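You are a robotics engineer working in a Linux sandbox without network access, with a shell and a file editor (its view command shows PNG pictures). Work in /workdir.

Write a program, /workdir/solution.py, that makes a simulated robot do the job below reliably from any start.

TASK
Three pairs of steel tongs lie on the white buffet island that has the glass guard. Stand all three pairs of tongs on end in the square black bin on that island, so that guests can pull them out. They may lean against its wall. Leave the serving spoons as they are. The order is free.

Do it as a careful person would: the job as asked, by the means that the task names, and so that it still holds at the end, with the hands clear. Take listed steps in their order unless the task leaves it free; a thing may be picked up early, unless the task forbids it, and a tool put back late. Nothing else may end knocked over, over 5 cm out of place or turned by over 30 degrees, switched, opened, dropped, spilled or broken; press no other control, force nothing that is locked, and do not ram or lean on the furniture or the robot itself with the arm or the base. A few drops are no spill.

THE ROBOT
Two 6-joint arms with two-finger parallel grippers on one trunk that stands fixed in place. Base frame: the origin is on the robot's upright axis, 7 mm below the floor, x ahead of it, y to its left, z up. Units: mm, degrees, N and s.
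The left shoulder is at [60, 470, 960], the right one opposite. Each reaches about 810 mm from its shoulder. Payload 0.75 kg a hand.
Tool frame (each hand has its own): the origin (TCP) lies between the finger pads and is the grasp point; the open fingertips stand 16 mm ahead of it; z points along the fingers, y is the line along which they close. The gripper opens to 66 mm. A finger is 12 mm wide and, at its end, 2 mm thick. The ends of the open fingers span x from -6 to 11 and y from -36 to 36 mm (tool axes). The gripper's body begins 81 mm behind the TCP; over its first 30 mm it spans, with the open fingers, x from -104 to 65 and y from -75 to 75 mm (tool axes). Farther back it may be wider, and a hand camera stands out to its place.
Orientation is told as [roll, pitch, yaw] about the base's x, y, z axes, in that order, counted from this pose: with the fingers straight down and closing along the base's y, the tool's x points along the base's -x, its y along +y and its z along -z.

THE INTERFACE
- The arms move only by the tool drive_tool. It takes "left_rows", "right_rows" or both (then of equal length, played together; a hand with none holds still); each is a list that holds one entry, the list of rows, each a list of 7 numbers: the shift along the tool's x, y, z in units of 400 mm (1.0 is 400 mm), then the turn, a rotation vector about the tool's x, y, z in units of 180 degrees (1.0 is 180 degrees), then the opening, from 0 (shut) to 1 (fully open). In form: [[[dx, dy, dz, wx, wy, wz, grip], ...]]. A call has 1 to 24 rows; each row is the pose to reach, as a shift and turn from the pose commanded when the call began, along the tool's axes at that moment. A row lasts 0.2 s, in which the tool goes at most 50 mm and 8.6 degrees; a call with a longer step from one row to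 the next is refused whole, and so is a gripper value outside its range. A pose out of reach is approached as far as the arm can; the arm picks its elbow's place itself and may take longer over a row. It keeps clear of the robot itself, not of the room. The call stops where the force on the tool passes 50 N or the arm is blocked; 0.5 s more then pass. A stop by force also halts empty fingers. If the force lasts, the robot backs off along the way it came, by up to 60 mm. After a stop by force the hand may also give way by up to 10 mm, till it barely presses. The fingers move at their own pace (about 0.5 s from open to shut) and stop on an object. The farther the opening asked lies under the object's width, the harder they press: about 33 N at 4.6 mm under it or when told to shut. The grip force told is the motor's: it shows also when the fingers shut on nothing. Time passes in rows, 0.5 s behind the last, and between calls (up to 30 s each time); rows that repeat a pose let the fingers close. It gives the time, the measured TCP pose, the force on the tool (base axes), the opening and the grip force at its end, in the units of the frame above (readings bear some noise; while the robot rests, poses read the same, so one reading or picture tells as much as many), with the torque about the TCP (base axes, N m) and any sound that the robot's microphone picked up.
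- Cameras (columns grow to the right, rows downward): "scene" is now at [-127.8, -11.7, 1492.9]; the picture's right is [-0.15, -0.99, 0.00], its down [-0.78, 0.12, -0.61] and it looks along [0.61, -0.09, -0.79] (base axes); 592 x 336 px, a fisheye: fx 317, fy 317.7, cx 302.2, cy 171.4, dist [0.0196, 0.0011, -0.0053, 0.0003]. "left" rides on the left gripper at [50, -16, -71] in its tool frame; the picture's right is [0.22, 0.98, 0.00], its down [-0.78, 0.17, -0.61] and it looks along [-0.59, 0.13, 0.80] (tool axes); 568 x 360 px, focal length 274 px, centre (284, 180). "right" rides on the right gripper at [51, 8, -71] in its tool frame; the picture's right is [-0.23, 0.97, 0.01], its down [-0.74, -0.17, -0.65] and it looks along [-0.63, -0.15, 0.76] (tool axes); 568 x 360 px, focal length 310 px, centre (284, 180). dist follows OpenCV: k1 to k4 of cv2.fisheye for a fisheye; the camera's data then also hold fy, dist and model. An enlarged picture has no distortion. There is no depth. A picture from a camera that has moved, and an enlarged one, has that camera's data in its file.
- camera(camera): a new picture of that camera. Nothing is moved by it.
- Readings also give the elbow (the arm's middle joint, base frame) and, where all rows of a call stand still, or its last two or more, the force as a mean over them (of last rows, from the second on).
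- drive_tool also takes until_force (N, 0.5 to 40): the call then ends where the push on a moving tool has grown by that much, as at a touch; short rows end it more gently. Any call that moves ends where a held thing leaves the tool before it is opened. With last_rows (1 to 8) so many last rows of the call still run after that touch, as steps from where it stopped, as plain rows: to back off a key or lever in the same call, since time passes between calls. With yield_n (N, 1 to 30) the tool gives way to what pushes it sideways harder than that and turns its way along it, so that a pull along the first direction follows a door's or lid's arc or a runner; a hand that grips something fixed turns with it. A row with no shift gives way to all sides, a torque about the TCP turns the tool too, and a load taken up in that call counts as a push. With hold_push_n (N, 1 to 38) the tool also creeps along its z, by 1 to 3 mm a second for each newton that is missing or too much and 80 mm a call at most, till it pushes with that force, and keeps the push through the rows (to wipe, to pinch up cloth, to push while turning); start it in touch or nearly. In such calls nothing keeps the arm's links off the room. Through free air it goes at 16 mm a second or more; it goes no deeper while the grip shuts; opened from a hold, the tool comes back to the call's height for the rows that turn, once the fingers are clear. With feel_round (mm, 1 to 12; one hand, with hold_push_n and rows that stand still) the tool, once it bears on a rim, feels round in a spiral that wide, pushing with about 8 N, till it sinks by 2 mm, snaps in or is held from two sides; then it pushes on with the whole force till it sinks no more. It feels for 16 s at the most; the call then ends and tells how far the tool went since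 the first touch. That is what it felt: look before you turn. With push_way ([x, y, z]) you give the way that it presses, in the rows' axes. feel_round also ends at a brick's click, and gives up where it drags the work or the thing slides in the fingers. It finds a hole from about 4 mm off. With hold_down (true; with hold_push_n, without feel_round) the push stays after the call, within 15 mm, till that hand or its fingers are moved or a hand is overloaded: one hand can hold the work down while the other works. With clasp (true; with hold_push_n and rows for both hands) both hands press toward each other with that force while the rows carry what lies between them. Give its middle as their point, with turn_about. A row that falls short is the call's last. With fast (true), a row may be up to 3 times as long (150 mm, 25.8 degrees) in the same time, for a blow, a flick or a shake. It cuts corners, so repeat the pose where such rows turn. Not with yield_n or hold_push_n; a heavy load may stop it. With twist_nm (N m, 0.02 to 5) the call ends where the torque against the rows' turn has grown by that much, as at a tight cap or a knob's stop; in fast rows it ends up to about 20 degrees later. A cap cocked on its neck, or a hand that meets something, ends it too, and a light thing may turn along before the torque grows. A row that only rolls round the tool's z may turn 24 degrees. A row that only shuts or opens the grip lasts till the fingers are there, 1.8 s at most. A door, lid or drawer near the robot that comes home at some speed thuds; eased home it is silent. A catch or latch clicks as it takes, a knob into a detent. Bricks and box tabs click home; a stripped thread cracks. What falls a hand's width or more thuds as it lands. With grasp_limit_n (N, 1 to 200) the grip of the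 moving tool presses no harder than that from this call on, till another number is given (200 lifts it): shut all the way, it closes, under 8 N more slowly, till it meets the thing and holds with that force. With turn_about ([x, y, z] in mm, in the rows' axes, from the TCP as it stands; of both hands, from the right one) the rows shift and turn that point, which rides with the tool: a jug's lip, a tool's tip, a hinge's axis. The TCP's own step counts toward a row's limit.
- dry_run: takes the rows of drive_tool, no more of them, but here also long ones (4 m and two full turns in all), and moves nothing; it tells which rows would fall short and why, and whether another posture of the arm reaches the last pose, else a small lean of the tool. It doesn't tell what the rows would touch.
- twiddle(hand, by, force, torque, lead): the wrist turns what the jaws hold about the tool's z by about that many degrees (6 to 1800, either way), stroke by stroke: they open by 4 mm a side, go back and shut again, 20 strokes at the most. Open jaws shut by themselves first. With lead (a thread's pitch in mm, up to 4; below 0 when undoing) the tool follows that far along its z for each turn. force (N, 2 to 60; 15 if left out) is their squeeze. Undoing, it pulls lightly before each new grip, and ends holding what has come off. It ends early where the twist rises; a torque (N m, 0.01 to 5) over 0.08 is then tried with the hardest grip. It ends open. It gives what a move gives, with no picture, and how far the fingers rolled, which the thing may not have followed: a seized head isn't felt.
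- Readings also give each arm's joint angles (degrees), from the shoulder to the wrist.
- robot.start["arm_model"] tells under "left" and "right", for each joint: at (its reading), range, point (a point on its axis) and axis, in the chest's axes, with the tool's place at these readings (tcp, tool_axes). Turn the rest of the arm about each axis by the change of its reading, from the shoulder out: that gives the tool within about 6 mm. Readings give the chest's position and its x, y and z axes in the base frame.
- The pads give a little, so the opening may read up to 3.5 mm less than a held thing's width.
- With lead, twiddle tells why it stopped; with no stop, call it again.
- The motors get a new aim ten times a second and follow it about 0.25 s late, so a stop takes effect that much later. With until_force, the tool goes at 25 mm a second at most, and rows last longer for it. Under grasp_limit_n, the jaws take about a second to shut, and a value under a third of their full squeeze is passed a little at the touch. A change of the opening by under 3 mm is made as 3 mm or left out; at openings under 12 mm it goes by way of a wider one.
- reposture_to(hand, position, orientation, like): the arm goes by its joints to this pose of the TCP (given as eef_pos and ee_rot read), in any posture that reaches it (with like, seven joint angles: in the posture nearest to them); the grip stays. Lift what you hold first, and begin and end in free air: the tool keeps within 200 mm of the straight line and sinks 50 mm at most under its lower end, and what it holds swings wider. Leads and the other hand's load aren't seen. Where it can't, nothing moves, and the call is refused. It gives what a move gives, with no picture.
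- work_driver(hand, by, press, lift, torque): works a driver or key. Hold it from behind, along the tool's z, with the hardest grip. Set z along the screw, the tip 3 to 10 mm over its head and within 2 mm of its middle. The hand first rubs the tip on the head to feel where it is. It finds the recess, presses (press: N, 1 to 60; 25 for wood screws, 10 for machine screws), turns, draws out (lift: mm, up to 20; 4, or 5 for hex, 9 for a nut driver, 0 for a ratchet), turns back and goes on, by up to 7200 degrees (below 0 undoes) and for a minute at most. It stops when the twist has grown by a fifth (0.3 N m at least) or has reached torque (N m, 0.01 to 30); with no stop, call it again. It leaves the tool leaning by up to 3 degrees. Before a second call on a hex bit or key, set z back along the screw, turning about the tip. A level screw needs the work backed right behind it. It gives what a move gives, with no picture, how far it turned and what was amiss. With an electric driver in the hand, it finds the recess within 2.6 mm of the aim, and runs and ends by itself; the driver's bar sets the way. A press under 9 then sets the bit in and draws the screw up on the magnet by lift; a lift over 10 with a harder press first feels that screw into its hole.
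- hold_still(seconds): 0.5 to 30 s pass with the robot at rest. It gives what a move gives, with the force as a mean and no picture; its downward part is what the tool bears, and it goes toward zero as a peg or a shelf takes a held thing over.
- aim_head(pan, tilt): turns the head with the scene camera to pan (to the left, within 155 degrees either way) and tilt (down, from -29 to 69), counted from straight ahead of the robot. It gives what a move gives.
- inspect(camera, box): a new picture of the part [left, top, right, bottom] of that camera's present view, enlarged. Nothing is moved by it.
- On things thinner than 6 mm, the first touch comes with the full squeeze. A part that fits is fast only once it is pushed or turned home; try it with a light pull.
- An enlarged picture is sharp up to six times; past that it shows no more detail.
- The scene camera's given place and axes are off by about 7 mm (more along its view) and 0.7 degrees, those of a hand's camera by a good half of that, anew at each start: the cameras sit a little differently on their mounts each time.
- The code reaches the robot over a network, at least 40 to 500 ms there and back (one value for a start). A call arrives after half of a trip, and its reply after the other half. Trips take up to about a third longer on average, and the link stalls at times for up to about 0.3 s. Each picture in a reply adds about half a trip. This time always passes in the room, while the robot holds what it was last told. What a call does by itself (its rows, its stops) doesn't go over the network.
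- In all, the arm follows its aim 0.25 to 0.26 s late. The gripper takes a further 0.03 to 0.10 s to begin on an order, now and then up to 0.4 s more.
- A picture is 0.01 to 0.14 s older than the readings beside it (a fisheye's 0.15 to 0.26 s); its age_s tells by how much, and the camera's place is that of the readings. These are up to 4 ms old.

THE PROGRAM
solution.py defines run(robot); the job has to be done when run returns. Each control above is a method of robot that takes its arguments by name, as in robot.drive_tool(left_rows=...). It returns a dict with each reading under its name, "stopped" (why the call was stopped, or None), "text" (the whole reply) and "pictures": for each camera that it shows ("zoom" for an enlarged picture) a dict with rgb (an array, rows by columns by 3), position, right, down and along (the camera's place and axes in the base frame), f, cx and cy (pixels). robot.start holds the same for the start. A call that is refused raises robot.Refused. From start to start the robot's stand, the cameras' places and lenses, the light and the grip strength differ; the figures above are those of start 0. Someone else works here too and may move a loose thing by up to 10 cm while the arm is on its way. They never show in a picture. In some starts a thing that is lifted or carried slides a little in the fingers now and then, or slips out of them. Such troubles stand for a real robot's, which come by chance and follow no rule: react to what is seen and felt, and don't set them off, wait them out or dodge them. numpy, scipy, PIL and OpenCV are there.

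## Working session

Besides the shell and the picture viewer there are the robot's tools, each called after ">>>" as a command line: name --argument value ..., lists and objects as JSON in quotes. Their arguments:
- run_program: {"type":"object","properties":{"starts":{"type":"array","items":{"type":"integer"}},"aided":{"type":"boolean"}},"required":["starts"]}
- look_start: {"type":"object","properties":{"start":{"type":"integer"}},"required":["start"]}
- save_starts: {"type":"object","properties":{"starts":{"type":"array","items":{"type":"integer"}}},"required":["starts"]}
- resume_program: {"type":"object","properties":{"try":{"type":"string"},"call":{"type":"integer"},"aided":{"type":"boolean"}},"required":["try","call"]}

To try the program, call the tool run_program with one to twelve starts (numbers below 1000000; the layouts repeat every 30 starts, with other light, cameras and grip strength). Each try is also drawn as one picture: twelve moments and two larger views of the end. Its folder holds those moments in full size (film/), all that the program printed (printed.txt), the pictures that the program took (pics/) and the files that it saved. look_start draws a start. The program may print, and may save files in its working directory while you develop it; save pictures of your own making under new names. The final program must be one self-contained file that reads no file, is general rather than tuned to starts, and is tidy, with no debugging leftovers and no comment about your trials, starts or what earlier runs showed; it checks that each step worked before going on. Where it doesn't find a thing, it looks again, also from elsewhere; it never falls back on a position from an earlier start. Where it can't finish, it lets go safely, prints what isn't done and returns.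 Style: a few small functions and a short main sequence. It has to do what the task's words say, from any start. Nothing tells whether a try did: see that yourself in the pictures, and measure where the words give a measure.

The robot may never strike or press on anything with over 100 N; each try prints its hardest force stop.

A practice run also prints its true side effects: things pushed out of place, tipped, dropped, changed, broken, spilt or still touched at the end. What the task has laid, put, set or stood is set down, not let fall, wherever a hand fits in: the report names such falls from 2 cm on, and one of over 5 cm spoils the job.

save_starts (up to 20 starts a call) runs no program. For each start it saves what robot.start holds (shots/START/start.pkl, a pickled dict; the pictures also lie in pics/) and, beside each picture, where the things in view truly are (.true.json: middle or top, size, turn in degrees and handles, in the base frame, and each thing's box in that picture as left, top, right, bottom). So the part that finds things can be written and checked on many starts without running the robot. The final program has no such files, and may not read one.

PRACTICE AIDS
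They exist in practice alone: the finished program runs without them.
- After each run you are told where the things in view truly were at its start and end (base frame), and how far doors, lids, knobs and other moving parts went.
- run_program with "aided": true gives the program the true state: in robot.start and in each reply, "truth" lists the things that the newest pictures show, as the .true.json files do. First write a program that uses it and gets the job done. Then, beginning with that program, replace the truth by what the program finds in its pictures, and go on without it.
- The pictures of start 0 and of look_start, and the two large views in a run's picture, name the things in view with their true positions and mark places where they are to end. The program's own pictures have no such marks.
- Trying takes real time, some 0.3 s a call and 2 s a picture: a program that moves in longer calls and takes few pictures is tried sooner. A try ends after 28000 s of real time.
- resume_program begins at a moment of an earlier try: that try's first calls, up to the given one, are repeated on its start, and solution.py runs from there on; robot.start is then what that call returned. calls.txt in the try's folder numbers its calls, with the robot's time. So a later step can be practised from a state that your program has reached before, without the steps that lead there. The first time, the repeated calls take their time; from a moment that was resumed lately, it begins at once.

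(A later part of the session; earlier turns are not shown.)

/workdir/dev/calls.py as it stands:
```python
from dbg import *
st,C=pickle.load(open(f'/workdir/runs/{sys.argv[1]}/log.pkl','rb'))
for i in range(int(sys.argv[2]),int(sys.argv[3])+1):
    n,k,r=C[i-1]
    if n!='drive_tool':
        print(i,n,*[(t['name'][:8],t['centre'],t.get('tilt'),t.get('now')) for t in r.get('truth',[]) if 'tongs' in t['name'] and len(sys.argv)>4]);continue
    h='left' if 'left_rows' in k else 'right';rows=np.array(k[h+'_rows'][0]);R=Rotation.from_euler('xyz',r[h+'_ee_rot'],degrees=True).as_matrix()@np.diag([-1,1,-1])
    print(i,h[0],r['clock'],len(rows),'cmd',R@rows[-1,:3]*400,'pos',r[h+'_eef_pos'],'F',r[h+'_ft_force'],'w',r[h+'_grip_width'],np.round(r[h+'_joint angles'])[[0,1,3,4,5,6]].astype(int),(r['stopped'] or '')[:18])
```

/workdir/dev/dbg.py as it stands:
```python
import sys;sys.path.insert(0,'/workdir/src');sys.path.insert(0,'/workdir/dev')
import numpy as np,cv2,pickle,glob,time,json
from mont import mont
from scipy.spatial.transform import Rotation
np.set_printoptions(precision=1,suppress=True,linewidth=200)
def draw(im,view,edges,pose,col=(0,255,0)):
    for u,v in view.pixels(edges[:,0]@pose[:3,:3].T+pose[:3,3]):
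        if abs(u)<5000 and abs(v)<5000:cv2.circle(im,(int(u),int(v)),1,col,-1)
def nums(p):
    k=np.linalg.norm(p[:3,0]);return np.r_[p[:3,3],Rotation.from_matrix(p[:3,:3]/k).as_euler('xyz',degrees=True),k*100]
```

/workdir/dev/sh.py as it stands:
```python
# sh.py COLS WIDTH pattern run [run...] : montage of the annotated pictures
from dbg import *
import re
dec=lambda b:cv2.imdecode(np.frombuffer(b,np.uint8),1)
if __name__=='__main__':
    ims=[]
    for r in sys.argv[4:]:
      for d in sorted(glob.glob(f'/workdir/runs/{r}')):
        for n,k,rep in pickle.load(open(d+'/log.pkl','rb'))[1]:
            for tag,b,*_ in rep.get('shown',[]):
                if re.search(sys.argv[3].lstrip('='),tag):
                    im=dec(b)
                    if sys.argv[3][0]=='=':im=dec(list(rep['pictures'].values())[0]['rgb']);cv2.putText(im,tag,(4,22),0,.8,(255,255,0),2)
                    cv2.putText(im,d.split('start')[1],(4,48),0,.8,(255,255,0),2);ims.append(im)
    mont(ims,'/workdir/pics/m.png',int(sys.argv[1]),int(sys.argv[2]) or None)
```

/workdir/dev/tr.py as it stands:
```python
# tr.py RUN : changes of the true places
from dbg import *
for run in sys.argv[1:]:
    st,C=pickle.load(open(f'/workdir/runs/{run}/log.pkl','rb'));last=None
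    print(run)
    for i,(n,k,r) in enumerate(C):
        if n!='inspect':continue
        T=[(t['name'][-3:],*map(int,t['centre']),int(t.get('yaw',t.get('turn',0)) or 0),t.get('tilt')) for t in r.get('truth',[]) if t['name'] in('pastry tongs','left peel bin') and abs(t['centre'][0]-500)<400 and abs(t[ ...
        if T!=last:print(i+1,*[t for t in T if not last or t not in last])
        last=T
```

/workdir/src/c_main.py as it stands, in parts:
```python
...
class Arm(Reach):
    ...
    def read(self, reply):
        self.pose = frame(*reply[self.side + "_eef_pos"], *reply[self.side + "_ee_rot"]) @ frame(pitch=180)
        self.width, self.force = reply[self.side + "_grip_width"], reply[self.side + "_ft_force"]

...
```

>>> run_program --starts '[23,24,25,26,27,28,29,30,37,43,44,50]' --aided true

```text
start 23: the program ran to its end; ended at 341 s after 191 calls; force stops 0; side effects: none; picture: runs/017_start23/film.png
truly, at the start (base frame, mm): pastry tongs middle [419.0, 27.0, 912.0], turned 40.0 degrees; left peel bin middle [523.0, -78.0, 961.0], turned -59.0 degrees; pastry tongs middle [517.0, 82.0, 912.0], turned 39.0 degrees; pastry tongs middle [648.0, 48.0, 912.0], turned 39.0 degrees
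truly, at the end (base frame, mm): pastry tongs middle [563.0, -73.0, 983.0], turned 121.0 degrees; left peel bin middle [523.0, -78.0, 961.0], turned -59.0 degrees; pastry tongs middle [530.0, -91.0, 983.0], turned 120.0 degrees; pastry tongs middle [513.0, -98.0, 984.0], turned 120.0 degrees
truly, parts that move: tongs arm turns from 0 (shut) to 16 (open) degrees: -0 at the start, -0 to -0 on the way, -0 at the end; tongs arm turns from 0 (shut) to 16 (open) degrees: -0 at the start, -0 to -0 on the way, -0 at the end; tongs arm turns from 0 (shut) to 16 (open) degrees: -0 at the start, -0 to -0 on the way, -0 at the end; tongs arm turns from 0 (shut) to 16 (open) degrees: -0 at the start, -0 to -0 on the way, -0 at the end; tongs arm turns from 0 (shut) to 16 (open) degrees: -0 at the start, -0 to -0 on the way, -0 at the end; tongs arm turns from 0 (shut) to 16 (open) degrees: -0 at the start, -0 to -0 on the way, -0 at the end; tongs arm turns from 0 (shut) to 16 (open) degrees: -0 at the start, -0 to -0 on the way, -0 at the end; tongs arm turns from 0 (shut) to 16 (open) degrees: -0 at the start, -0 to -0 on the way, -0 at the end

start 24: the program ran to its end; ended at 566 s after 306 calls; force stops 0; side effects: none; picture: runs/017_start24/film.png
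truly, at the start (base frame, mm): pastry tongs middle [449.0, 85.0, 918.0], turned 43.0 degrees; left peel bin middle [548.0, -17.0, 966.0], turned -60.0 degrees; pastry tongs middle [535.0, 141.0, 918.0], turned 42.0 degrees; pastry tongs middle [669.0, 115.0, 918.0], turned 42.0 degrees; tongs arm middle [464.0, 120.0, 919.0], turned to -0.0 degrees (shut 0.0, open 16.0); tongs arm middle [551.0, 176.0, 919.0], turned to -0.0 degrees (shut 0.0, open 16.0)
truly, at the end (base frame, mm): pastry tongs middle [581.0, -12.0, 984.0], turned 119.0 degrees; left peel bin middle [548.0, -17.0, 966.0], turned -60.0 degrees; pastry tongs middle [559.0, -21.0, 988.0], turned 119.0 degrees; pastry tongs middle [516.0, -13.0, 988.0], turned -55.0 degrees
truly, parts that move: tongs arm turns from 0 (shut) to 16 (open) degrees: -0 at the start, -0 to -0 on the way, -0 at the end; tongs arm turns from 0 (shut) to 16 (open) degrees: -0 at the start, -0 to -0 on the way, -0 at the end; tongs arm turns from 0 (shut) to 16 (open) degrees: -0 at the start, -0 to -0 on the way, -0 at the end; tongs arm turns from 0 (shut) to 16 (open) degrees: -0 at the start, -0 to -0 on the way, -0 at the end; tongs arm turns from 0 (shut) to 16 (open) degrees: -0 at the start, -0 to -0 on the way, -0 at the end; tongs arm turns from 0 (shut) to 16 (open) degrees: -0 at the start, -0 to -0 on the way, -0 at the end; tongs arm turns from 0 (shut) to 16 (open) degrees: -0 at the start, -0 to -0 on the way, -0 at the end; tongs arm turns from 0 (shut) to 16 (open) degrees: -0 at the start, -0 to -0 on the way, -0 at the end

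start 25: the program ran to its end; ended at 809 s after 384 calls; force stops 0; side effects: none; picture: runs/017_start25/film.png
truly, at the start (base frame, mm): pastry tongs middle [405.0, 123.0, 919.0], turned 50.0 degrees; left peel bin middle [529.0, 38.0, 968.0], turned -45.0 degrees; pastry tongs middle [491.0, 195.0, 919.0], turned 50.0 degrees; pastry tongs middle [627.0, 185.0, 919.0], turned 50.0 degrees; tongs arm middle [416.0, 161.0, 920.0], turned to -0.0 degrees (shut 0.0, open 16.0); tongs arm middle [502.0, 233.0, 920.0], turned to -0.0 degrees (shut 0.0, open 16.0)
truly, at the end (base frame, mm): pastry tongs middle [589.0, 88.0, 991.0], turned 131.0 degrees; left peel bin middle [547.0, 62.0, 968.0], turned -48.0 degrees; pastry tongs middle [547.0, 62.0, 974.0], turned 134.0 degrees; pastry tongs middle [509.0, 32.0, 1008.0], turned 137.0 degrees
truly, parts that move: tongs arm turns from 0 (shut) to 16 (open) degrees: -0 at the start, -0 to -0 on the way, -0 at the end; tongs arm turns from 0 (shut) to 16 (open) degrees: -0 at the start, -0 to -0 on the way, -0 at the end; tongs arm turns from 0 (shut) to 16 (open) degrees: -0 at the start, -0 to -0 on the way, -0 at the end; tongs arm turns from 0 (shut) to 16 (open) degrees: -0 at the start, -0 to -0 on the way, -0 at the end; tongs arm turns from 0 (shut) to 16 (open) degrees: -0 at the start, -0 to -0 on the way, -0 at the end; tongs arm turns from 0 (shut) to 16 (open) degrees: -0 at the start, -0 to -0 on the way, -0 at the end; tongs arm turns from 0 (shut) to 16 (open) degrees: -0 at the start, -0 to -0 on the way, -0 at the end; tongs arm turns from 0 (shut) to 16 (open) degrees: -0 at the start, -0 to -0 on the way, -0 at the end

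start 26: the program ran to its end; ended at 432 s after 228 calls; force stops 0; side effects: none; picture: runs/017_start26/film.png
truly, at the start (base frame, mm): pastry tongs middle [408.0, 118.0, 923.0], turned 50.0 degrees; left peel bin middle [529.0, 29.0, 975.0], turned -33.0 degrees; pastry tongs middle [503.0, 182.0, 923.0], turned 50.0 degrees; pastry tongs middle [639.0, 176.0, 923.0], turned 50.0 degrees; tongs arm middle [419.0, 158.0, 925.0], turned to -0.0 degrees (shut 0.0, open 16.0); tongs arm middle [515.0, 222.0, 925.0], turned to -0.0 degrees (shut 0.0, open 16.0)
truly, at the end (base frame, mm): pastry tongs middle [553.0, 31.0, 999.0], turned 142.0 degrees; left peel bin middle [529.0, 29.0, 975.0], turned -33.0 degrees; pastry tongs middle [541.0, 20.0, 999.0], turned 142.0 degrees; pastry tongs middle [506.0, 21.0, 999.0], turned -38.0 degrees
truly, parts that move: tongs arm turns from 0 (shut) to 16 (open) degrees: -0 at the start, -0 to -0 on the way, -0 at the end; tongs arm turns from 0 (shut) to 16 (open) degrees: -0 at the start, -0 to -0 on the way, -0 at the end; tongs arm turns from 0 (shut) to 16 (open) degrees: -0 at the start, -0 to -0 on the way, -0 at the end; tongs arm turns from 0 (shut) to 16 (open) degrees: -0 at the start, -0 to -0 on the way, -0 at the end; tongs arm turns from 0 (shut) to 16 (open) degrees: -0 at the start, -0 to -0 on the way, -0 at the end; tongs arm turns from 0 (shut) to 16 (open) degrees: -0 at the start, -0 to -0 on the way, -0 at the end; tongs arm turns from 0 (shut) to 16 (open) degrees: -0 at the start, -0 to -0 on the way, -0 at the end; tongs arm turns from 0 (shut) to 16 (open) degrees: -0 at the start, -0 to -0 on the way, -0 at the end

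start 27: the program ran to its end; ended at 337 s after 192 calls; force stops 0; side effects: none; picture: runs/017_start27/film.png
truly, at the start (base frame, mm): pastry tongs middle [426.0, 83.0, 917.0], turned 38.0 degrees; left peel bin middle [519.0, -24.0, 966.0], turned -52.0 degrees; pastry tongs middle [525.0, 135.0, 917.0], turned 38.0 degrees; pastry tongs middle [656.0, 98.0, 917.0], turned 38.0 degrees; tongs arm middle [445.0, 117.0, 918.0], turned to -0.0 degrees (shut 0.0, open 16.0); tongs arm middle [544.0, 169.0, 918.0], turned to -0.0 degrees (shut 0.0, open 16.0)
truly, at the end (base frame, mm): pastry tongs middle [554.0, -14.0, 988.0], turned 135.0 degrees; left peel bin middle [519.0, -24.0, 966.0], turned -52.0 degrees; pastry tongs middle [537.0, -28.0, 988.0], turned 135.0 degrees; pastry tongs middle [513.0, -55.0, 988.0], turned 129.0 degrees
truly, parts that move: tongs arm turns from 0 (shut) to 16 (open) degrees: -0 at the start, -0 to -0 on the way, -0 at the end; tongs arm turns from 0 (shut) to 16 (open) degrees: -0 at the start, -0 to -0 on the way, -0 at the end; tongs arm turns from 0 (shut) to 16 (open) degrees: -0 at the start, -0 to -0 on the way, -0 at the end; tongs arm turns from 0 (shut) to 16 (open) degrees: -0 at the start, -0 to -0 on the way, -0 at the end; tongs arm turns from 0 (shut) to 16 (open) degrees: -0 at the start, -0 to -0 on the way, -0 at the end; tongs arm turns from 0 (shut) to 16 (open) degrees: -0 at the start, -0 to -0 on the way, -0 at the end; tongs arm turns from 0 (shut) to 16 (open) degrees: -0 at the start, -0 to -0 on the way, -0 at the end; tongs arm turns from 0 (shut) to 16 (open) degrees: -0 at the start, -0 to -0 on the way, -0 at the end

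start 28: the program ran to its end; ended at 364 s after 186 calls; force stops 0; side effects: none; picture: runs/017_start28/film.png
truly, at the start (base frame, mm): pastry tongs middle [449.0, 36.0, 913.0], turned 40.0 degrees; left peel bin middle [537.0, -70.0, 962.0], turned -52.0 degrees; pastry tongs middle [537.0, 88.0, 913.0], turned 40.0 degrees; pastry tongs middle [669.0, 55.0, 913.0], turned 39.0 degrees
truly, at the end (base frame, mm): pastry tongs middle [577.0, -55.0, 984.0], turned 131.0 degrees; left peel bin middle [537.0, -70.0, 962.0], turned -52.0 degrees; pastry tongs middle [557.0, -69.0, 984.0], turned 131.0 degrees; pastry tongs middle [532.0, -95.0, 984.0], turned 129.0 degrees
truly, parts that move: tongs arm turns from 0 (shut) to 16 (open) degrees: -0 at the start, -0 to -0 on the way, -0 at the end; tongs arm turns from 0 (shut) to 16 (open) degrees: -0 at the start, -0 to -0 on the way, -0 at the end; tongs arm turns from 0 (shut) to 16 (open) degrees: -0 at the start, -0 to -0 on the way, -0 at the end; tongs arm turns from 0 (shut) to 16 (open) degrees: -0 at the start, -0 to -0 on the way, -0 at the end; tongs arm turns from 0 (shut) to 16 (open) degrees: -0 at the start, -0 to -0 on the way, -0 at the end; tongs arm turns from 0 (shut) to 16 (open) degrees: -0 at the start, -0 to -0 on the way, -0 at the end; tongs arm turns from 0 (shut) to 16 (open) degrees: -0 at the start, -0 to -0 on the way, -0 at the end; tongs arm turns from 0 (shut) to 16 (open) degrees: -0 at the start, -0 to -0 on the way, -0 at the end

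start 29: the program ran to its end; ended at 358 s after 193 calls; force stops 0; side effects: none; picture: runs/017_start29/film.png
truly, at the start (base frame, mm): pastry tongs middle [439.0, 120.0, 906.0], turned 43.0 degrees; left peel bin middle [542.0, 2.0, 957.0], turned -46.0 degrees; pastry tongs middle [526.0, 161.0, 906.0], turned 43.0 degrees; pastry tongs middle [661.0, 137.0, 906.0], turned 43.0 degrees; tongs arm middle [455.0, 158.0, 907.0], turned to -0.0 degrees (shut 0.0, open 16.0); tongs arm middle [543.0, 199.0, 907.0], turned to -0.0 degrees (shut 0.0, open 16.0)
truly, at the end (base frame, mm): pastry tongs middle [581.0, 8.0, 980.0], turned 136.0 degrees; left peel bin middle [539.0, 0.0, 957.0], turned -46.0 degrees; pastry tongs middle [565.0, -6.0, 980.0], turned 136.0 degrees; pastry tongs middle [540.0, -24.0, 980.0], turned 140.0 degrees
truly, parts that move: tongs arm turns from 0 (shut) to 16 (open) degrees: -0 at the start, -0 to -0 on the way, -0 at the end; tongs arm turns from 0 (shut) to 16 (open) degrees: -0 at the start, -0 to -0 on the way, -0 at the end; tongs arm turns from 0 (shut) to 16 (open) degrees: -0 at the start, -0 to -0 on the way, -0 at the end; tongs arm turns from 0 (shut) to 16 (open) degrees: 0 at the start, 0 to 0 on the way, 0 at the end; tongs arm turns from 0 (shut) to 16 (open) degrees: -0 at the start, -0 to -0 on the way, -0 at the end; tongs arm turns from 0 (shut) to 16 (open) degrees: -0 at the start, -0 to -0 on the way, -0 at the end; tongs arm turns from 0 (shut) to 16 (open) degrees: -0 at the start, -0 to -0 on the way, -0 at the end; tongs arm turns from 0 (shut) to 16 (open) degrees: -0 at the start, -0 to -0 on the way, -0 at the end

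start 30: the program ran to its end; ended at 332 s after 180 calls; force stops 0; side effects: none; picture: runs/017_start30/film.png
truly, at the start (base frame, mm): pastry tongs middle [428.0, -191.0, 920.0], turned 45.0 degrees; left peel bin middle [541.0, -285.0, 969.0], turned -44.0 degrees; pastry tongs middle [518.0, -127.0, 920.0], turned 45.0 degrees; pastry tongs middle [653.0, -146.0, 920.0], turned 45.0 degrees; tongs arm middle [442.0, -155.0, 921.0], turned to -0.0 degrees (shut 0.0, open 16.0); tongs arm middle [532.0, -90.0, 921.0], turned to -0.0 degrees (shut 0.0, open 16.0)
truly, at the end (base frame, mm): pastry tongs middle [582.0, -270.0, 991.0], turned 136.0 degrees; left peel bin middle [541.0, -285.0, 969.0], turned -44.0 degrees; pastry tongs middle [554.0, -287.0, 991.0], turned 130.0 degrees; pastry tongs middle [535.0, -313.0, 991.0], turned 131.0 degrees; tongs arm middle [512.0, -286.0, 975.0], turned to -0.0 degrees (shut 0.0, open 16.0); tongs arm middle [531.0, -259.0, 975.0], turned to -0.0 degrees (shut 0.0, open 16.0); tongs arm middle [556.0, -245.0, 975.0], turned to -0.0 degrees (shut 0.0, open 16.0)
truly, parts that move: tongs arm turns from 0 (shut) to 16 (open) degrees: -0 at the start, -0 to -0 on the way, -0 at the end; tongs arm turns from 0 (shut) to 16 (open) degrees: -0 at the start, -0 to -0 on the way, -0 at the end; tongs arm turns from 0 (shut) to 16 (open) degrees: -0 at the start, -0 to -0 on the way, -0 at the end; tongs arm turns from 0 (shut) to 16 (open) degrees: -0 at the start, -0 to -0 on the way, -0 at the end; tongs arm turns from 0 (shut) to 16 (open) degrees: 0 at the start, 0 to 0 on the way, 0 at the end; tongs arm turns from 0 (shut) to 16 (open) degrees: -0 at the start, -0 to -0 on the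 way, -0 at the end; tongs arm turns from 0 (shut) to 16 (open) degrees: -0 at the start, -0 to -0 on the way, -0 at the end; tongs arm turns from 0 (shut) to 16 (open) degrees: -0 at the start, -0 to -0 on the way, -0 at the end

start 37: the program ran to its end; ended at 504 s after 263 calls; force stops 0; side effects: none; picture: runs/017_start37/film.png
truly, at the start (base frame, mm): pastry tongs middle [435.0, -211.0, 919.0], turned 2.0 degrees; left peel bin middle [426.0, -371.0, 972.0], turned -92.0 degrees; pastry tongs middle [520.0, -250.0, 919.0], turned 2.0 degrees; pastry tongs middle [604.0, -356.0, 919.0], turned 2.0 degrees; tongs arm middle [473.0, -192.0, 921.0], turned to -0.0 degrees (shut 0.0, open 16.0); tongs arm middle [558.0, -231.0, 921.0], turned to -0.0 degrees (shut 0.0, open 16.0)
truly, at the end (base frame, mm): pastry tongs middle [471.0, -388.0, 996.0], turned 87.0 degrees; left peel bin middle [426.0, -371.0, 972.0], turned -92.0 degrees; pastry tongs middle [439.0, -378.0, 996.0], turned 95.0 degrees; pastry tongs middle [407.0, -377.0, 996.0], turned 92.0 degrees; tongs arm middle [405.0, -343.0, 979.0], turned to 3.1 degrees (shut 0.0, open 16.0); tongs arm middle [435.0, -339.0, 979.0], turned to -0.0 degrees (shut 0.0, open 16.0); tongs arm middle [473.0, -350.0, 979.0], turned to -0.0 degrees (shut 0.0, open 16.0)
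truly, parts that move: tongs arm turns from 0 (shut) to 16 (open) degrees: -0 at the start, -0 to -0 on the way, -0 at the end; tongs arm turns from 0 (shut) to 16 (open) degrees: -0 at the start, -0 to -0 on the way, -0 at the end; tongs arm turns from 0 (shut) to 16 (open) degrees: -0 at the start, -0 to -0 on the way, -0 at the end; tongs arm turns from 0 (shut) to 16 (open) degrees: -0 at the start, -0 to -0 on the way, -0 at the end; tongs arm turns from 0 (shut) to 16 (open) degrees: -0 at the start, -0 to -0 on the way, -0 at the end; tongs arm turns from 0 (shut) to 16 (open) degrees: -0 at the start, -0 to -0 on the way, -0 at the end; tongs arm turns from 0 (shut) to 16 (open) degrees: -0 at the start, -0 to -0 on the way, -0 at the end; tongs arm turns from 0 (shut) to 16 (open) degrees: -0 at the start, -0 to -0 on the way, -0 at the end

start 43: the program ran to its end; ended at 432 s after 236 calls; force stops 0; side effects: none; picture: runs/017_start43/film.png
truly, at the start (base frame, mm): pastry tongs middle [493.0, -46.0, 906.0], turned 4.0 degrees; left peel bin middle [506.0, -200.0, 958.0], turned -81.0 degrees; pastry tongs middle [599.0, -72.0, 906.0], turned 5.0 degrees; pastry tongs middle [687.0, -175.0, 906.0], turned 5.0 degrees; tongs arm middle [530.0, -27.0, 907.0], turned to -0.0 degrees (shut 0.0, open 16.0)
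truly, at the end (base frame, mm): pastry tongs middle [529.0, -160.0, 981.0], turned 106.0 degrees; left peel bin middle [488.0, -167.0, 958.0], turned -66.0 degrees; pastry tongs middle [486.0, -167.0, 981.0], turned 74.0 degrees; pastry tongs middle [467.0, -187.0, 981.0], turned 99.0 degrees; tongs arm middle [461.0, -149.0, 964.0], turned to -0.0 degrees (shut 0.0, open 16.0)
truly, parts that move: tongs arm turns from 0 (shut) to 16 (open) degrees: -0 at the start, -0 to -0 on the way, -0 at the end; tongs arm turns from 0 (shut) to 16 (open) degrees: -0 at the start, -0 to -0 on the way, -0 at the end; tongs arm turns from 0 (shut) to 16 (open) degrees: -0 at the start, -0 to -0 on the way, -0 at the end; tongs arm turns from 0 (shut) to 16 (open) degrees: -0 at the start, -0 to -0 on the way, -0 at the end; tongs arm turns from 0 (shut) to 16 (open) degrees: -0 at the start, -0 to -0 on the way, -0 at the end; tongs arm turns from 0 (shut) to 16 (open) degrees: -0 at the start, -0 to -0 on the way, -0 at the end; tongs arm turns from 0 (shut) to 16 (open) degrees: -0 at the start, -0 to -0 on the way, -0 at the end; tongs arm turns from 0 (shut) to 16 (open) degrees: -0 at the start, -0 to -0 on the way, -0 at the end

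start 44: the program ran to its end; ended at 376 s after 203 calls; force stops 0; side effects: none; picture: runs/017_start44/film.png
truly, at the start (base frame, mm): pastry tongs middle [411.0, -201.0, 916.0], turned 7.0 degrees; left peel bin middle [445.0, -355.0, 968.0], turned -92.0 degrees; pastry tongs middle [525.0, -222.0, 916.0], turned 7.0 degrees; pastry tongs middle [618.0, -322.0, 916.0], turned 7.0 degrees; tongs arm middle [448.0, -179.0, 917.0], turned to -0.0 degrees (shut 0.0, open 16.0); tongs arm middle [561.0, -201.0, 917.0], turned to -0.0 degrees (shut 0.0, open 16.0)
truly, at the end (base frame, mm): pastry tongs middle [485.0, -382.0, 992.0], turned 93.0 degrees; left peel bin middle [445.0, -355.0, 968.0], turned -92.0 degrees; pastry tongs middle [452.0, -373.0, 992.0], turned 84.0 degrees; pastry tongs middle [410.0, -365.0, 992.0], turned 82.0 degrees; tongs arm middle [416.0, -326.0, 975.0], turned to -0.0 degrees (shut 0.0, open 16.0); tongs arm middle [456.0, -334.0, 975.0], turned to -0.0 degrees (shut 0.0, open 16.0); tongs arm middle [483.0, -343.0, 975.0], turned to -0.0 degrees (shut 0.0, open 16.0)
truly, parts that move: tongs arm turns from 0 (shut) to 16 (open) degrees: -0 at the start, -0 to -0 on the way, -0 at the end; tongs arm turns from 0 (shut) to 16 (open) degrees: -0 at the start, -0 to -0 on the way, -0 at the end; tongs arm turns from 0 (shut) to 16 (open) degrees: -0 at the start, -0 to -0 on the way, -0 at the end; tongs arm turns from 0 (shut) to 16 (open) degrees: -0 at the start, -0 to -0 on the way, -0 at the end; tongs arm turns from 0 (shut) to 16 (open) degrees: -0 at the start, -0 to -0 on the way, -0 at the end; tongs arm turns from 0 (shut) to 16 (open) degrees: -0 at the start, -0 to -0 on the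 way, -0 at the end; tongs arm turns from 0 (shut) to 16 (open) degrees: -0 at the start, -0 to -0 on the way, -0 at the end; tongs arm turns from 0 (shut) to 16 (open) degrees: -0 at the start, -0 to -0 on the way, -0 at the end

start 50: the program ran to its end; ended at 342 s after 181 calls; force stops 0; side effects: none; picture: runs/017_start50/film.png
truly, at the start (base frame, mm): pastry tongs middle [403.0, 130.0, 923.0], turned 49.0 degrees; left peel bin middle [509.0, 46.0, 972.0], turned -40.0 degrees; pastry tongs middle [489.0, 201.0, 923.0], turned 49.0 degrees; pastry tongs middle [625.0, 191.0, 923.0], turned 49.0 degrees; tongs arm middle [500.0, 239.0, 924.0], turned to -0.0 degrees (shut 0.0, open 16.0); tongs arm middle [415.0, 168.0, 924.0], turned to -0.0 degrees (shut 0.0, open 16.0)
truly, at the end (base frame, mm): pastry tongs middle [543.0, 65.0, 994.0], turned 141.0 degrees; left peel bin middle [510.0, 45.0, 972.0], turned -40.0 degrees; pastry tongs middle [529.0, 36.0, 994.0], turned 136.0 degrees; pastry tongs middle [511.0, 19.0, 994.0], turned 137.0 degrees
truly, parts that move: tongs arm turns from 0 (shut) to 16 (open) degrees: -0 at the start, -0 to -0 on the way, -0 at the end; tongs arm turns from 0 (shut) to 16 (open) degrees: -0 at the start, -0 to -0 on the way, -0 at the end; tongs arm turns from 0 (shut) to 16 (open) degrees: -0 at the start, -0 to -0 on the way, -0 at the end; tongs arm turns from 0 (shut) to 16 (open) degrees: -0 at the start, -0 to -0 on the way, -0 at the end; tongs arm turns from 0 (shut) to 16 (open) degrees: -0 at the start, -0 to -0 on the way, -0 at the end; tongs arm turns from 0 (shut) to 16 (open) degrees: -0 at the start, -0 to -0 on the way, -0 at the end; tongs arm turns from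 0 (shut) to 16 (open) degrees: -0 at the start, -0 to -0 on the way, -0 at the end; tongs arm turns from 0 (shut) to 16 (open) degrees: -0 at the start, -0 to -0 on the way, -0 at the end
```

```bash
cd /workdir/dev; python3 rep.py '017_*'; python3 tr.py 017_start25 017_start43
```

```text
017_start23 191 tilts [0, 0, 1] bin moves [] min: bin 0.42 sight 0.75 hand 1.19 looks 4 lowers 9
     104 in hand [2 0 0 -1 -33 2 89] 1.32 16
     107 in hand [-3 1 -9 1 -28 2 89] 1.28 15
017_start24 306 tilts [32, 3, 2] bin moves [] min: bin 0.32 sight 0.66 hand 1.11 looks 5 lowers 19
     149 lay back [110 -17 80 -177 56 0 90] [30 29 29 28 27 26 26 28 29 28 27 25]
     164 SETBACK the tongs don't bear on the bin's floor
     249 in hand [4 -9 1 4 -58 -4 90] 1.19 16
     249 lay back [-8 -14 145 -178 -3 -1 90] [30 29 29 28 26 25 25 27 29 29 29 27]
     263 SETBACK the tongs don't go into the bin as they are held
017_start25 384 tilts [16, 137, 9] bin moves [(123, 11), (124, 9), (125, 4), (127, 6), (128, 5), (129, 9), (133, 4), (134, 2)] min: bin 0.34 sight 0.67 hand 1.11 looks 5 lowers 30
     139 bin [551 57 911 0 0 132 87] 0.61 moved 29
     225 lay back [110 -12 84 -178 57 0 88] [29 28 26 24 21 19 20 24 27 28 27 25]
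     238 SETBACK the tongs don't bear on the bin's floor
     301 lay back [109 -8 82 -178 57 0 89] [28 26 23 20 16 13 14 20 25 27 27 24]
     314 SETBACK the tongs don't bear on the bin's floor
017_start26 228 tilts [0, 2, 3] bin moves [] min: bin 0.47 sight 0.74 hand 1.13 looks 4 lowers 11
     168 in hand [5 1 9 0 -59 -2 96] 1.43 17
     168 lay back [-9 2 163 180 -4 -2 96] [29 27 25 22 19 17 17 22 26 28 29 27]
     184 SETBACK the tongs don't go into the bin as they are held
017_start27 192 tilts [0, 2, 0] bin moves [] min: bin 0.37 sight 0.73 hand 1.17 looks 5 lowers 9
      39    ! S stopped in row 5 (right hand): the held thing left the tool; the commanded pose is now the measured one
     167 in hand [-3 3 -7 1 -29 -1 88] 1.32 16
     171 in hand [-5 0 -10 1 -26 0 88] 1.26 15
017_start28 186 tilts [0, 2, 0] bin moves [] min: bin 0.52 sight 0.7 hand 1.05 looks 3 lowers 9
017_start29 193 tilts [0, 2, 0] bin moves [(57, 2), (120, 2)] min: bin 0.25 sight 0.71 hand 0.95 looks 3 lowers 10
017_start30 180 tilts [0, 0, 0] bin moves [] min: bin 0.26 sight 0.58 hand 1.18 looks 3 lowers 9
017_start37 263 tilts [0, 0, 2] bin moves [] min: bin 0.32 sight 0.69 hand 1.02 looks 5 lowers 13
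     164 search right [466 -498 1107 180 -40 -30 100] 29
     197 lay back [101 -4 66 -176 62 2 92] [7 20 28 27 23 22 22 22 22 21 20 18]
     213 SETBACK the tongs don't go into the bin as they are held
017_start43 236 tilts [0, 0, 0] bin moves [(151, 2), (183, 28), (185, 6), (190, 5)] min: bin 0.38 sight 0.63 hand 1.15 looks 3 lowers 11
     200 bin [479 -154 889 0 0 114 93] 0.71 moved 40
017_start44 203 tilts [0, 0, 0] bin moves [] min: bin 0.38 sight 0.64 hand 1.1 looks 4 lowers 9
     148 search right [484 -453 1087 180 -41 -26 100] 29
017_start50 181 tilts [0, 0, 2] bin moves [] min: bin 0.27 sight 0.66 hand 1.11 looks 3 lowers 10
      97    ! S heard: thud|stopped in row 5 (right hand): the held thing left the tool; the commanded pose is now the measured one
017_start25
7 ('ngs', 405, 123, 919, 50, 95) ('bin', 529, 38, 968, -45, 0) ('ngs', 491, 195, 919, 50, 95) ('ngs', 627, 185, 919, 50, 95)
29 ('ngs', 337, 208, 919, -10, 95)
50 ('ngs', 544, 42, 1163, 139, 13)
66 ('ngs', 551, 49, 991, 137, 6)
71 ('ngs', 555, 42, 990, 136, 0)
93 ('ngs', 362, 208, 919, -16, 95)
110 ('ngs', 527, 23, 1169, 136, 11)
132 ('ngs', 589, 74, 990, 136, 31) ('bin', 552, 63, 968, -45, 0) ('ngs', 567, 67, 1045, 143, 102)
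138 ('ngs', 584, 70, 988, 132, 31) ('bin', 546, 62, 968, -48, 0) ('ngs', 562, 65, 1043, 140, 101)
160 ('ngs', 425, 175, 919, -46, 95)
178 ('ngs', 524, 27, 1161, 136, 10)
224 ('ngs', 573, 90, 988, 132, 26) ('bin', 547, 62, 968, -48, 0) ('ngs', 539, 71, 974, 136, 137) ('ngs', 508, 50, 1019, 135, 6)
243 ('ngs', 582, 80, 988, 132, 26) ('ngs', 548, 61, 973, 136, 137) ('ngs', 423, 177, 919, -43, 95)
259 ('ngs', 521, 27, 1168, 136, 9)
300 ('ngs', 577, 93, 990, 132, 22) ('ngs', 539, 71, 974, 135, 138) ('ngs', 505, 52, 1030, 134, 10)
319 ('ngs', 584, 87, 990, 133, 20) ('ngs', 547, 62, 974, 137, 137) ('ngs', 421, 181, 919, -40, 95)
338 ('ngs', 525, 27, 1163, 136, 9)
377 ('ngs', 589, 88, 991, 131, 16) ('ngs', 547, 62, 973, 134, 137) ('ngs', 512, 37, 1008, 135, 8)
383 ('ngs', 547, 62, 974, 134, 137) ('ngs', 509, 32, 1008, 137, 9)
017_start43
7 ('ngs', 493, -46, 906, 4, 95) ('bin', 506, -200, 958, -81, 0) ('ngs', 599, -72, 906, 5, 95) ('ngs', 687, -175, 906, 5, 95)
28 ('ngs', 472, 41, 906, -18, 95)
48 ('ngs', 496, 51, 906, -56, 95)
68 ('ngs', 543, -201, 1165, 101, 10)
82 ('ngs', 541, -197, 983, 99, 10)
88 ('ngs', 543, -203, 981, 99, 0)
115 ('ngs', 469, 26, 906, -30, 95)
138 ('ngs', 538, 20, 906, -54, 95)
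158 ('ngs', 544, -204, 981, 99, 0) ('bin', 507, -202, 958, -81, 0) ('ngs', 516, -207, 1165, 102, 9)
170 ('ngs', 518, -203, 983, 99, 10)
177 ('ngs', 550, -205, 981, 96, 0) ('ngs', 518, -215, 981, 94, 0)
199 ('ngs', 533, -161, 981, 110, 0) ('bin', 488, -167, 958, -66, 0) ('ngs', 503, -179, 981, 108, 0) ('ngs', 684, -288, 906, -26, 95)
218 ('ngs', 465, -180, 1162, 101, 6)
229 ('ngs', 465, -175, 982, 99, 8)
235 ('ngs', 529, -160, 981, 106, 0) ('ngs', 486, -167, 981, 74, 0) ('ngs', 467, -187, 981, 99, 0)
```

```bash
cd /workdir/dev; awk '$1>=104 && $1<=140' ../runs/017_start25/out.txt | cut -c1-130; python3 calls.py 017_start25 111 135; python3 sh.py 3 520 '^(110|111|132|138|139)_' 017_start25
```

```text
104    ! - heard: thud
104 width 16
106 settled 2 [4 2 -6] [0 1 0]
106 stand plan right [-3 -4 0 1 8 4 185] 5
106 travel [-5 -6 4 -1 -20 10] 17
108 settled 0.00 [4 3 4] [0 0 -1]
110 bin [534 33 911 0 0 136 87] 0.65 moved 0.75
110    fit [-2 -1 -1 0 1 -1 89] 0.28 [-9 -2 -1 1 -1 -2 100] 0.56
110    fit [0 -1 0 0 -20 -1 89] 0.23 [7 -1 -4 3 8 -7 100] 0.37
110    fit [2 0 -1 0 -38 0 89] 0.20 [-2 0 2 0 0 -1 100] 0.01
110    fit [-2 0 -2 -2 -77 2 89] 0.12 [-5 -2 17 0 -1 0 100] 0.20
110 in hand [-9 -3 -1 1 0 -2 89] 1.11 16
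110 stand plan right [-2 -4 0 1 7 2 185] 5
112 settled 2 [1 0 1] [0 0 0]
113 creep [4 2 -9] 28 [14 16 13]
114 creep [0 -2 24] 2 [3 3 5]
114 lowered [-9 -11 133]
117 settled 3 [-1 3 -1] [0 0 0]
118 creep [-1 -2 6] 11 [9 9 4]
119 creep [-4 -4 23] 1.00 [-9 -11 -7]
120 creep [-1 -2 15] 7 [-4 -7 1]
121 creep [0 0 -6] 22 [4 2 6]
122 creep [-2 2 -9] 20 [2 2 7]
123 creep [-1 0 9] 19 [1 2 8]
124 creep [1 0 4] 23 [2 3 7]
125 creep [1 -1 8] 14 [-1 0 6]
126 creep [0 -1 17] 9 [-8 -9 2]
127 creep [-1 1 3] 14 [2 2 8]
128 creep [0 0 -5] 8 [2 3 8]
129 creep [1 -1 -14] 8 [3 5 6]
130 creep [2 0 -18] 4 [10 12 9]
131 creep [1 0 -18] -0.10 [4 2 7]
131 lowered [1 0 -18]
135 settled 2 [-6 -3 -5] [0 -1 0]
136 travel [0 0 0 0 0 0] 27
139 bin [551 57 911 0 0 132 87] 0.61 moved 29
139 lying [312 280 0 0 0 179 86] 0.60
139 lying [463 319 0 0 0 -120 86] 0.29
139 stand plan right [-2 27 1 4 5 9 185] 5
139 stand plan left [50 30 7 1 19 0 185] 1.79
139 direct [-633]
139 shift plan left [-1 0 62 40 140 171 -93 -2] [24 19]
139 travel [-2 -1 -2 1 3 2] 29
140 settled 0.00 [4 -6 6] [1 0 0]
111 r 236.9 1 cmd [ -1.3   6.7 -13.5] pos [512.3, 13.9, 1223.4] F [-11.0, -9.8, -8.2] w 16.0 [47 33 32 -2 51  4] 
112 r 238.1 1 cmd [  1.2   2.9 -10.8] pos [513.5, 16.0, 1213.6] F [2.0, 3.8, 7.1] w 16.0 [47 33 33 -2 51  4] 
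113 r 240.4 7 cmd [ 1.7  2.4 -0.1] pos [519.4, 20.9, 1185.4] F [14.1, 16.1, 13.4] w 16.0 [47 32 39 -2 46  4] 
114 r 242.7 7 cmd [-1.2  0.5  0. ] pos [518.0, 19.3, 1183.1] F [2.9, 3.4, 4.6] w 16.0 [47 32 39 -2 47  5] 
115 r 243.8 1 cmd [ -1.2 -12.2  11.5] pos [516.8, 13.9, 1177.3] F [18.2, 21.1, 12.7] w 16.0 [47 31 42  0 46  3] 
116 r 244.9 1 cmd [-0.7 -7.1 17.1] pos [518.5, 6.6, 1187.8] F [19.8, 21.4, 13.0] w 16.0 [46 29 44  0 45  3] 
117 r 246.1 1 cmd [-2.2  0.4  6.7] pos [518.2, 5.2, 1192.9] F [13.9, 12.7, 3.9] w 16.0 [46 29 44  0 45  3] 
118 r 248.4 7 cmd [-0.3  3.3  0. ] pos [517.1, 7.0, 1182.3] F [9.4, 9.1, 3.6] w 16.0 [46 28 48  0 42  3] 
119 r 250.7 7 cmd [ 2.3  3.  -0.1] pos [515.8, 6.0, 1181.3] F [-9.0, -10.6, -7.2] w 16.0 [46 28 48  0 43  3] 
120 r 253.0 7 cmd [ 3.7  4.  -0. ] pos [518.1, 8.1, 1173.9] F [-4.5, -6.6, 0.6] w 16.0 [46 28 48 -1 42  4] 
121 r 255.3 7 cmd [ 1.3  1.9 -0. ] pos [519.0, 10.3, 1152.1] F [3.5, 2.0, 6.4] w 16.0 [46 28 51 -1 40  4] 
122 r 257.6 7 cmd [ 1.9  1.3 -0. ] pos [519.0, 13.2, 1131.8] F [1.7, 2.4, 7.4] w 16.0 [46 28 55  0 37  3] 
123 r 259.9 7 cmd [ 5.   1.4 -0.1] pos [522.6, 14.9, 1113.1] F [1.0, 2.2, 7.7] w 16.0 [46 30 55  0 36  3] 
124 r 262.2 7 cmd [ 2.9  1.2 -0.1] pos [526.0, 15.8, 1090.0] F [2.4, 2.7, 7.4] w 16.0 [46 31 57  0 35  3] 
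125 r 264.5 7 cmd [ 1.   1.8 -0. ] pos [528.2, 16.5, 1075.6] F [-0.6, -0.3, 5.6] w 15.6 [46 32 58 -1 33  4] 
126 r 266.9 7 cmd [ 0.3  2.6 -0. ] pos [528.4, 18.3, 1066.6] F [-8.4, -8.9, 2.5] w 15.6 [46 32 59  0 32  3] 
127 r 269.2 7 cmd [ 0.1  0.8 -0. ] pos [527.9, 19.7, 1052.4] F [1.7, 1.5, 8.4] w 15.6 [46 33 60  0 32  2] 
128 r 271.5 7 cmd [ 0.6 -0.6 -0. ] pos [528.4, 19.6, 1044.6] F [1.6, 3.0, 7.8] w 15.6 [46 33 61  0 31  3] 
129 r 273.8 7 cmd [ 0.1 -0.5 -0. ] pos [529.8, 18.6, 1036.1] F [3.3, 4.8, 5.9] w 15.6 [46 33 63 -1 28  4] 
130 r 276.1 7 cmd [-1.3  0.5  0. ] pos [530.0, 19.6, 1031.7] F [10.3, 12.2, 9.3] w 15.6 [46 33 64  0 26  3] 
131 r 278.4 7 cmd [-1.5 -0.5 -0. ] pos [529.8, 19.2, 1031.8] F [4.5, 2.4, 6.6] w 15.6 [46 33 64  0 26  4] 
132 inspect
133 r 281.8 8 cmd [0. 0. 0.] pos [533.2, 14.8, 1031.7] F [8.7, 3.7, 10.3] w 45.6 [46 33 64  0 26  4] 
134 r 283.1 2 cmd [-2.9  5.2 35. ] pos [523.6, 21.8, 1048.0] F [-12.4, -12.0, -5.8] w 46.4 [47 33 60  0 32  3] 
135 r 284.2 1 cmd [ 6.  -3.1 18.8] pos [527.6, 22.1, 1059.2] F [-9.0, -7.2, -6.0] w 46.4 [46 33 59  0 32  3] 
```

View /workdir/pics/m.png

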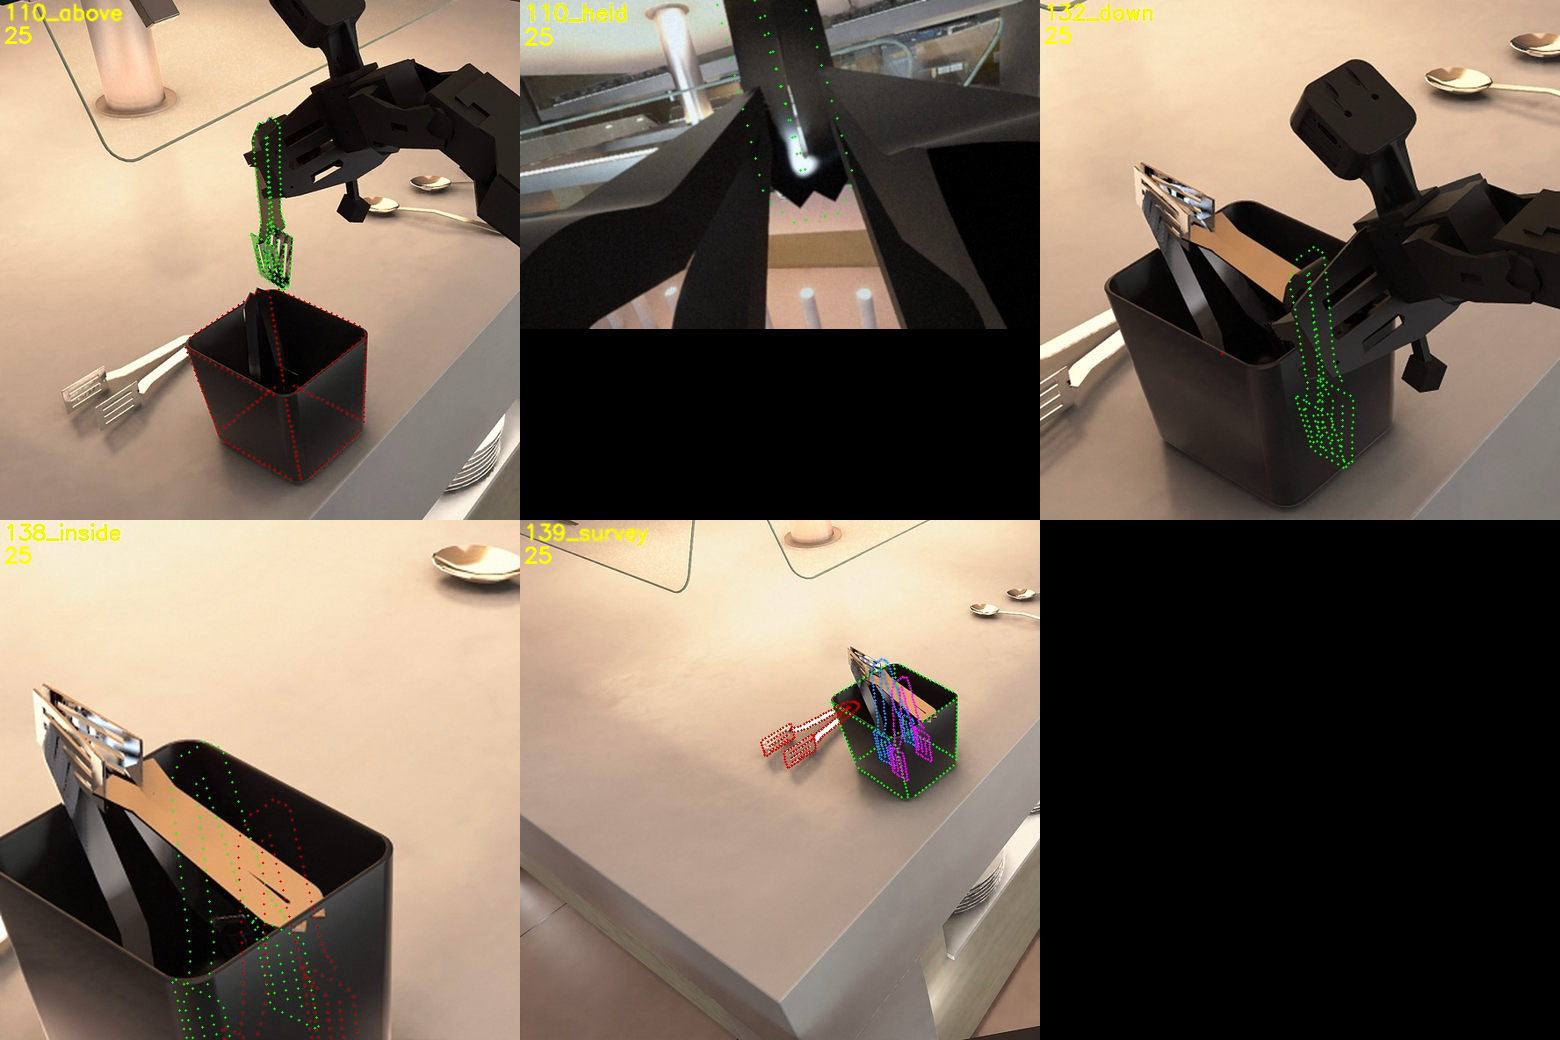

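```bash
cd /workdir/dev; python3 tr.py 017_start24; awk '$1>=108 && $1<=149' ../runs/017_start24/out.txt | grep -v ' fit ' | cut -c1-100; python3 - <<'EOF'
import glob,re
for d in sorted(glob.glob('/workdir/runs/01[3467]_*')):
    L=open(d+'/out.txt').read().split('\n');o=[];f=0
    for l in L:
        if 'in hand' in l:f=1
        if 'sight' in l or 'lay back' in l:f=0
        if f and 'lowered' in l:o.append(int(l.split()[-1][:-1]))
    print(d[-11:],o,end=' | ')
EOF
```

```text
017_start24
7 ('ngs', 449, 85, 918, 43, 95) ('bin', 548, -17, 966, -60, 0) ('ngs', 535, 141, 918, 42, 95) ('ngs', 669, 115, 918, 42, 95)
29 ('ngs', 400, 175, 918, -19, 95)
46 ('ngs', 573, -19, 1161, 121, 14)
57 ('ngs', 572, 0, 989, 121, 9)
62 ('ngs', 576, -12, 987, 121, 0)
85 ('ngs', 457, 160, 918, -50, 95)
102 ('ngs', 552, -34, 1157, 121, 7)
148 ('ngs', 540, -19, 989, 120, 2) ('ngs', 540, -3, 1124, 120, 8)
169 ('ngs', 591, -6, 986, 143, 25) ('ngs', 443, 148, 918, -51, 95)
189 ('ngs', 550, -36, 1165, 120, 8)
201 ('ngs', 587, -4, 986, 139, 27) ('ngs', 557, -11, 989, 121, 8)
207 ('ngs', 582, -12, 984, 120, 31) ('ngs', 561, -21, 989, 120, 5)
230 ('ngs', 443, 165, 918, -49, 95)
249 ('ngs', 576, -19, 1180, 124, 60)
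268 ('ngs', 465, 142, 918, 132, 95)
288 ('ngs', 528, -33, 1161, -62, 8)
299 ('ngs', 524, -17, 989, -58, 9)
305 ('ngs', 581, -12, 984, 119, 32) ('ngs', 559, -21, 988, 119, 3) ('ngs', 516, -13, 988, -55, 2)
108 settled 2 [-2 1 1] [0 0 0]
109 creep [0 -1 -2] 19 [21 24 13]
110 creep [-1 -2 11] 5 [-2 -2 -6]
111 creep [-2 -3 11] -0.10 [-13 -13 -12]
112 creep [-2 -2 11] 0.40 [-16 -17 -11]
113 creep [-2 -2 28] 1.00 [-15 -14 -4]
114 creep [0 -1 26] 1.80 [-14 -15 -2]
115 creep [2 1 18] 9 [1 2 12]
116 creep [1 1 8] 10 [13 15 20]
117 creep [-2 0 25] 1.00 [-2 -1 7]
117 lowered [-10 -5 117]
123 settled 5 [0 1 0] [0 0 0]
124 creep [-1 -2 8] 11 [5 5 -1]
125 creep [-4 -5 27] -0.70 [-17 -19 -12]
126 creep [0 -2 26] 0.60 [-6 -4 4]
126 lowered [-8 -7 118]
131 settled 5 [0 2 1] [0 0 0]
132 creep [0 -1 8] 10 [19 19 11]
133 creep [-4 -2 27] -0.50 [4 5 5]
133 lowered [-13 -7 119]
134 settled 1.00 [-1 -1 1] [0 0 0]
135 creep [1 1 -1] 19 [6 7 7]
136 creep [0 0 8] 9 [-9 -7 -6]
137 creep [-2 -1 26] 0.40 [-16 -15 -7]
138 creep [-1 0 26] 0.70 [-14 -12 -4]
139 creep [0 -1 25] 0.20 [-8 -5 5]
139 lowered [-9 -6 117]
145 settled 5 [-2 0 0] [0 0 0]
146 creep [-2 0 8] 9 [19 22 13]
147 creep [-3 -3 26] 0.30 [6 9 7]
147 lowered [-12 -8 118]
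149 lay back [110 -17 80 -177 56 0 90] [30 29 29 28 27 26 26 28 29 28 27 25]
149 travel [-23 7 3 -40 -12 -26] 26
013_start10 [1, -3, -7] | 013_start11 [5, 2, 0] | 013_start12 [6, 2, -1] | 013_start15 [3, 0, -1] | 013_start16 [5, -5, -26] | /013_start3 [2, -5, 0] | /013_start4 [7, 3, 0] | /013_start5 [6, 4, 3] | /013_start6 [-2, 1, -36, -9] | /013_start7 [] | /013_start8 [1, 1, -6] | /013_start9 [-29, 4, 0, -3] | 014_start16 [-1, -6, -2] | 014_start17 [5, 1, -1] | 014_start18 [0, 2, 63, -2] | 014_start20 [] | 014_start21 [2, 77, -1, 7] | /014_start6 [] | /014_start7 [7, 1, 11] | /014_start9 [-2, -13, -1] | 016_start20 [1, 2] | 016_start22 [-5, -8, 1] | 017_start23 [1, 3, 2] | 017_start24 [-1, 139, 117, 118, 119, 117, 118, 3, 1] | 017_start25 [121, -3, 133, -18, 39, 20, 19, 25, 19, 25, 23, 28, 40, 39, 32, 38, 22, 20, 19, 17] | 017_start26 [-1, 2, 5] | 017_start27 [-1, 4, 3] | 017_start28 [2, 5, 2] | 017_start29 [4, 170, 3, 1] | 017_start30 [2, 0, 0] | 017_start37 [1, 154, 176, 11, 6] | 017_start43 [-2, 0, -2] | 017_start44 [-2, -3, -14] | 017_start50 [1, 113, 4, 3] | 
```

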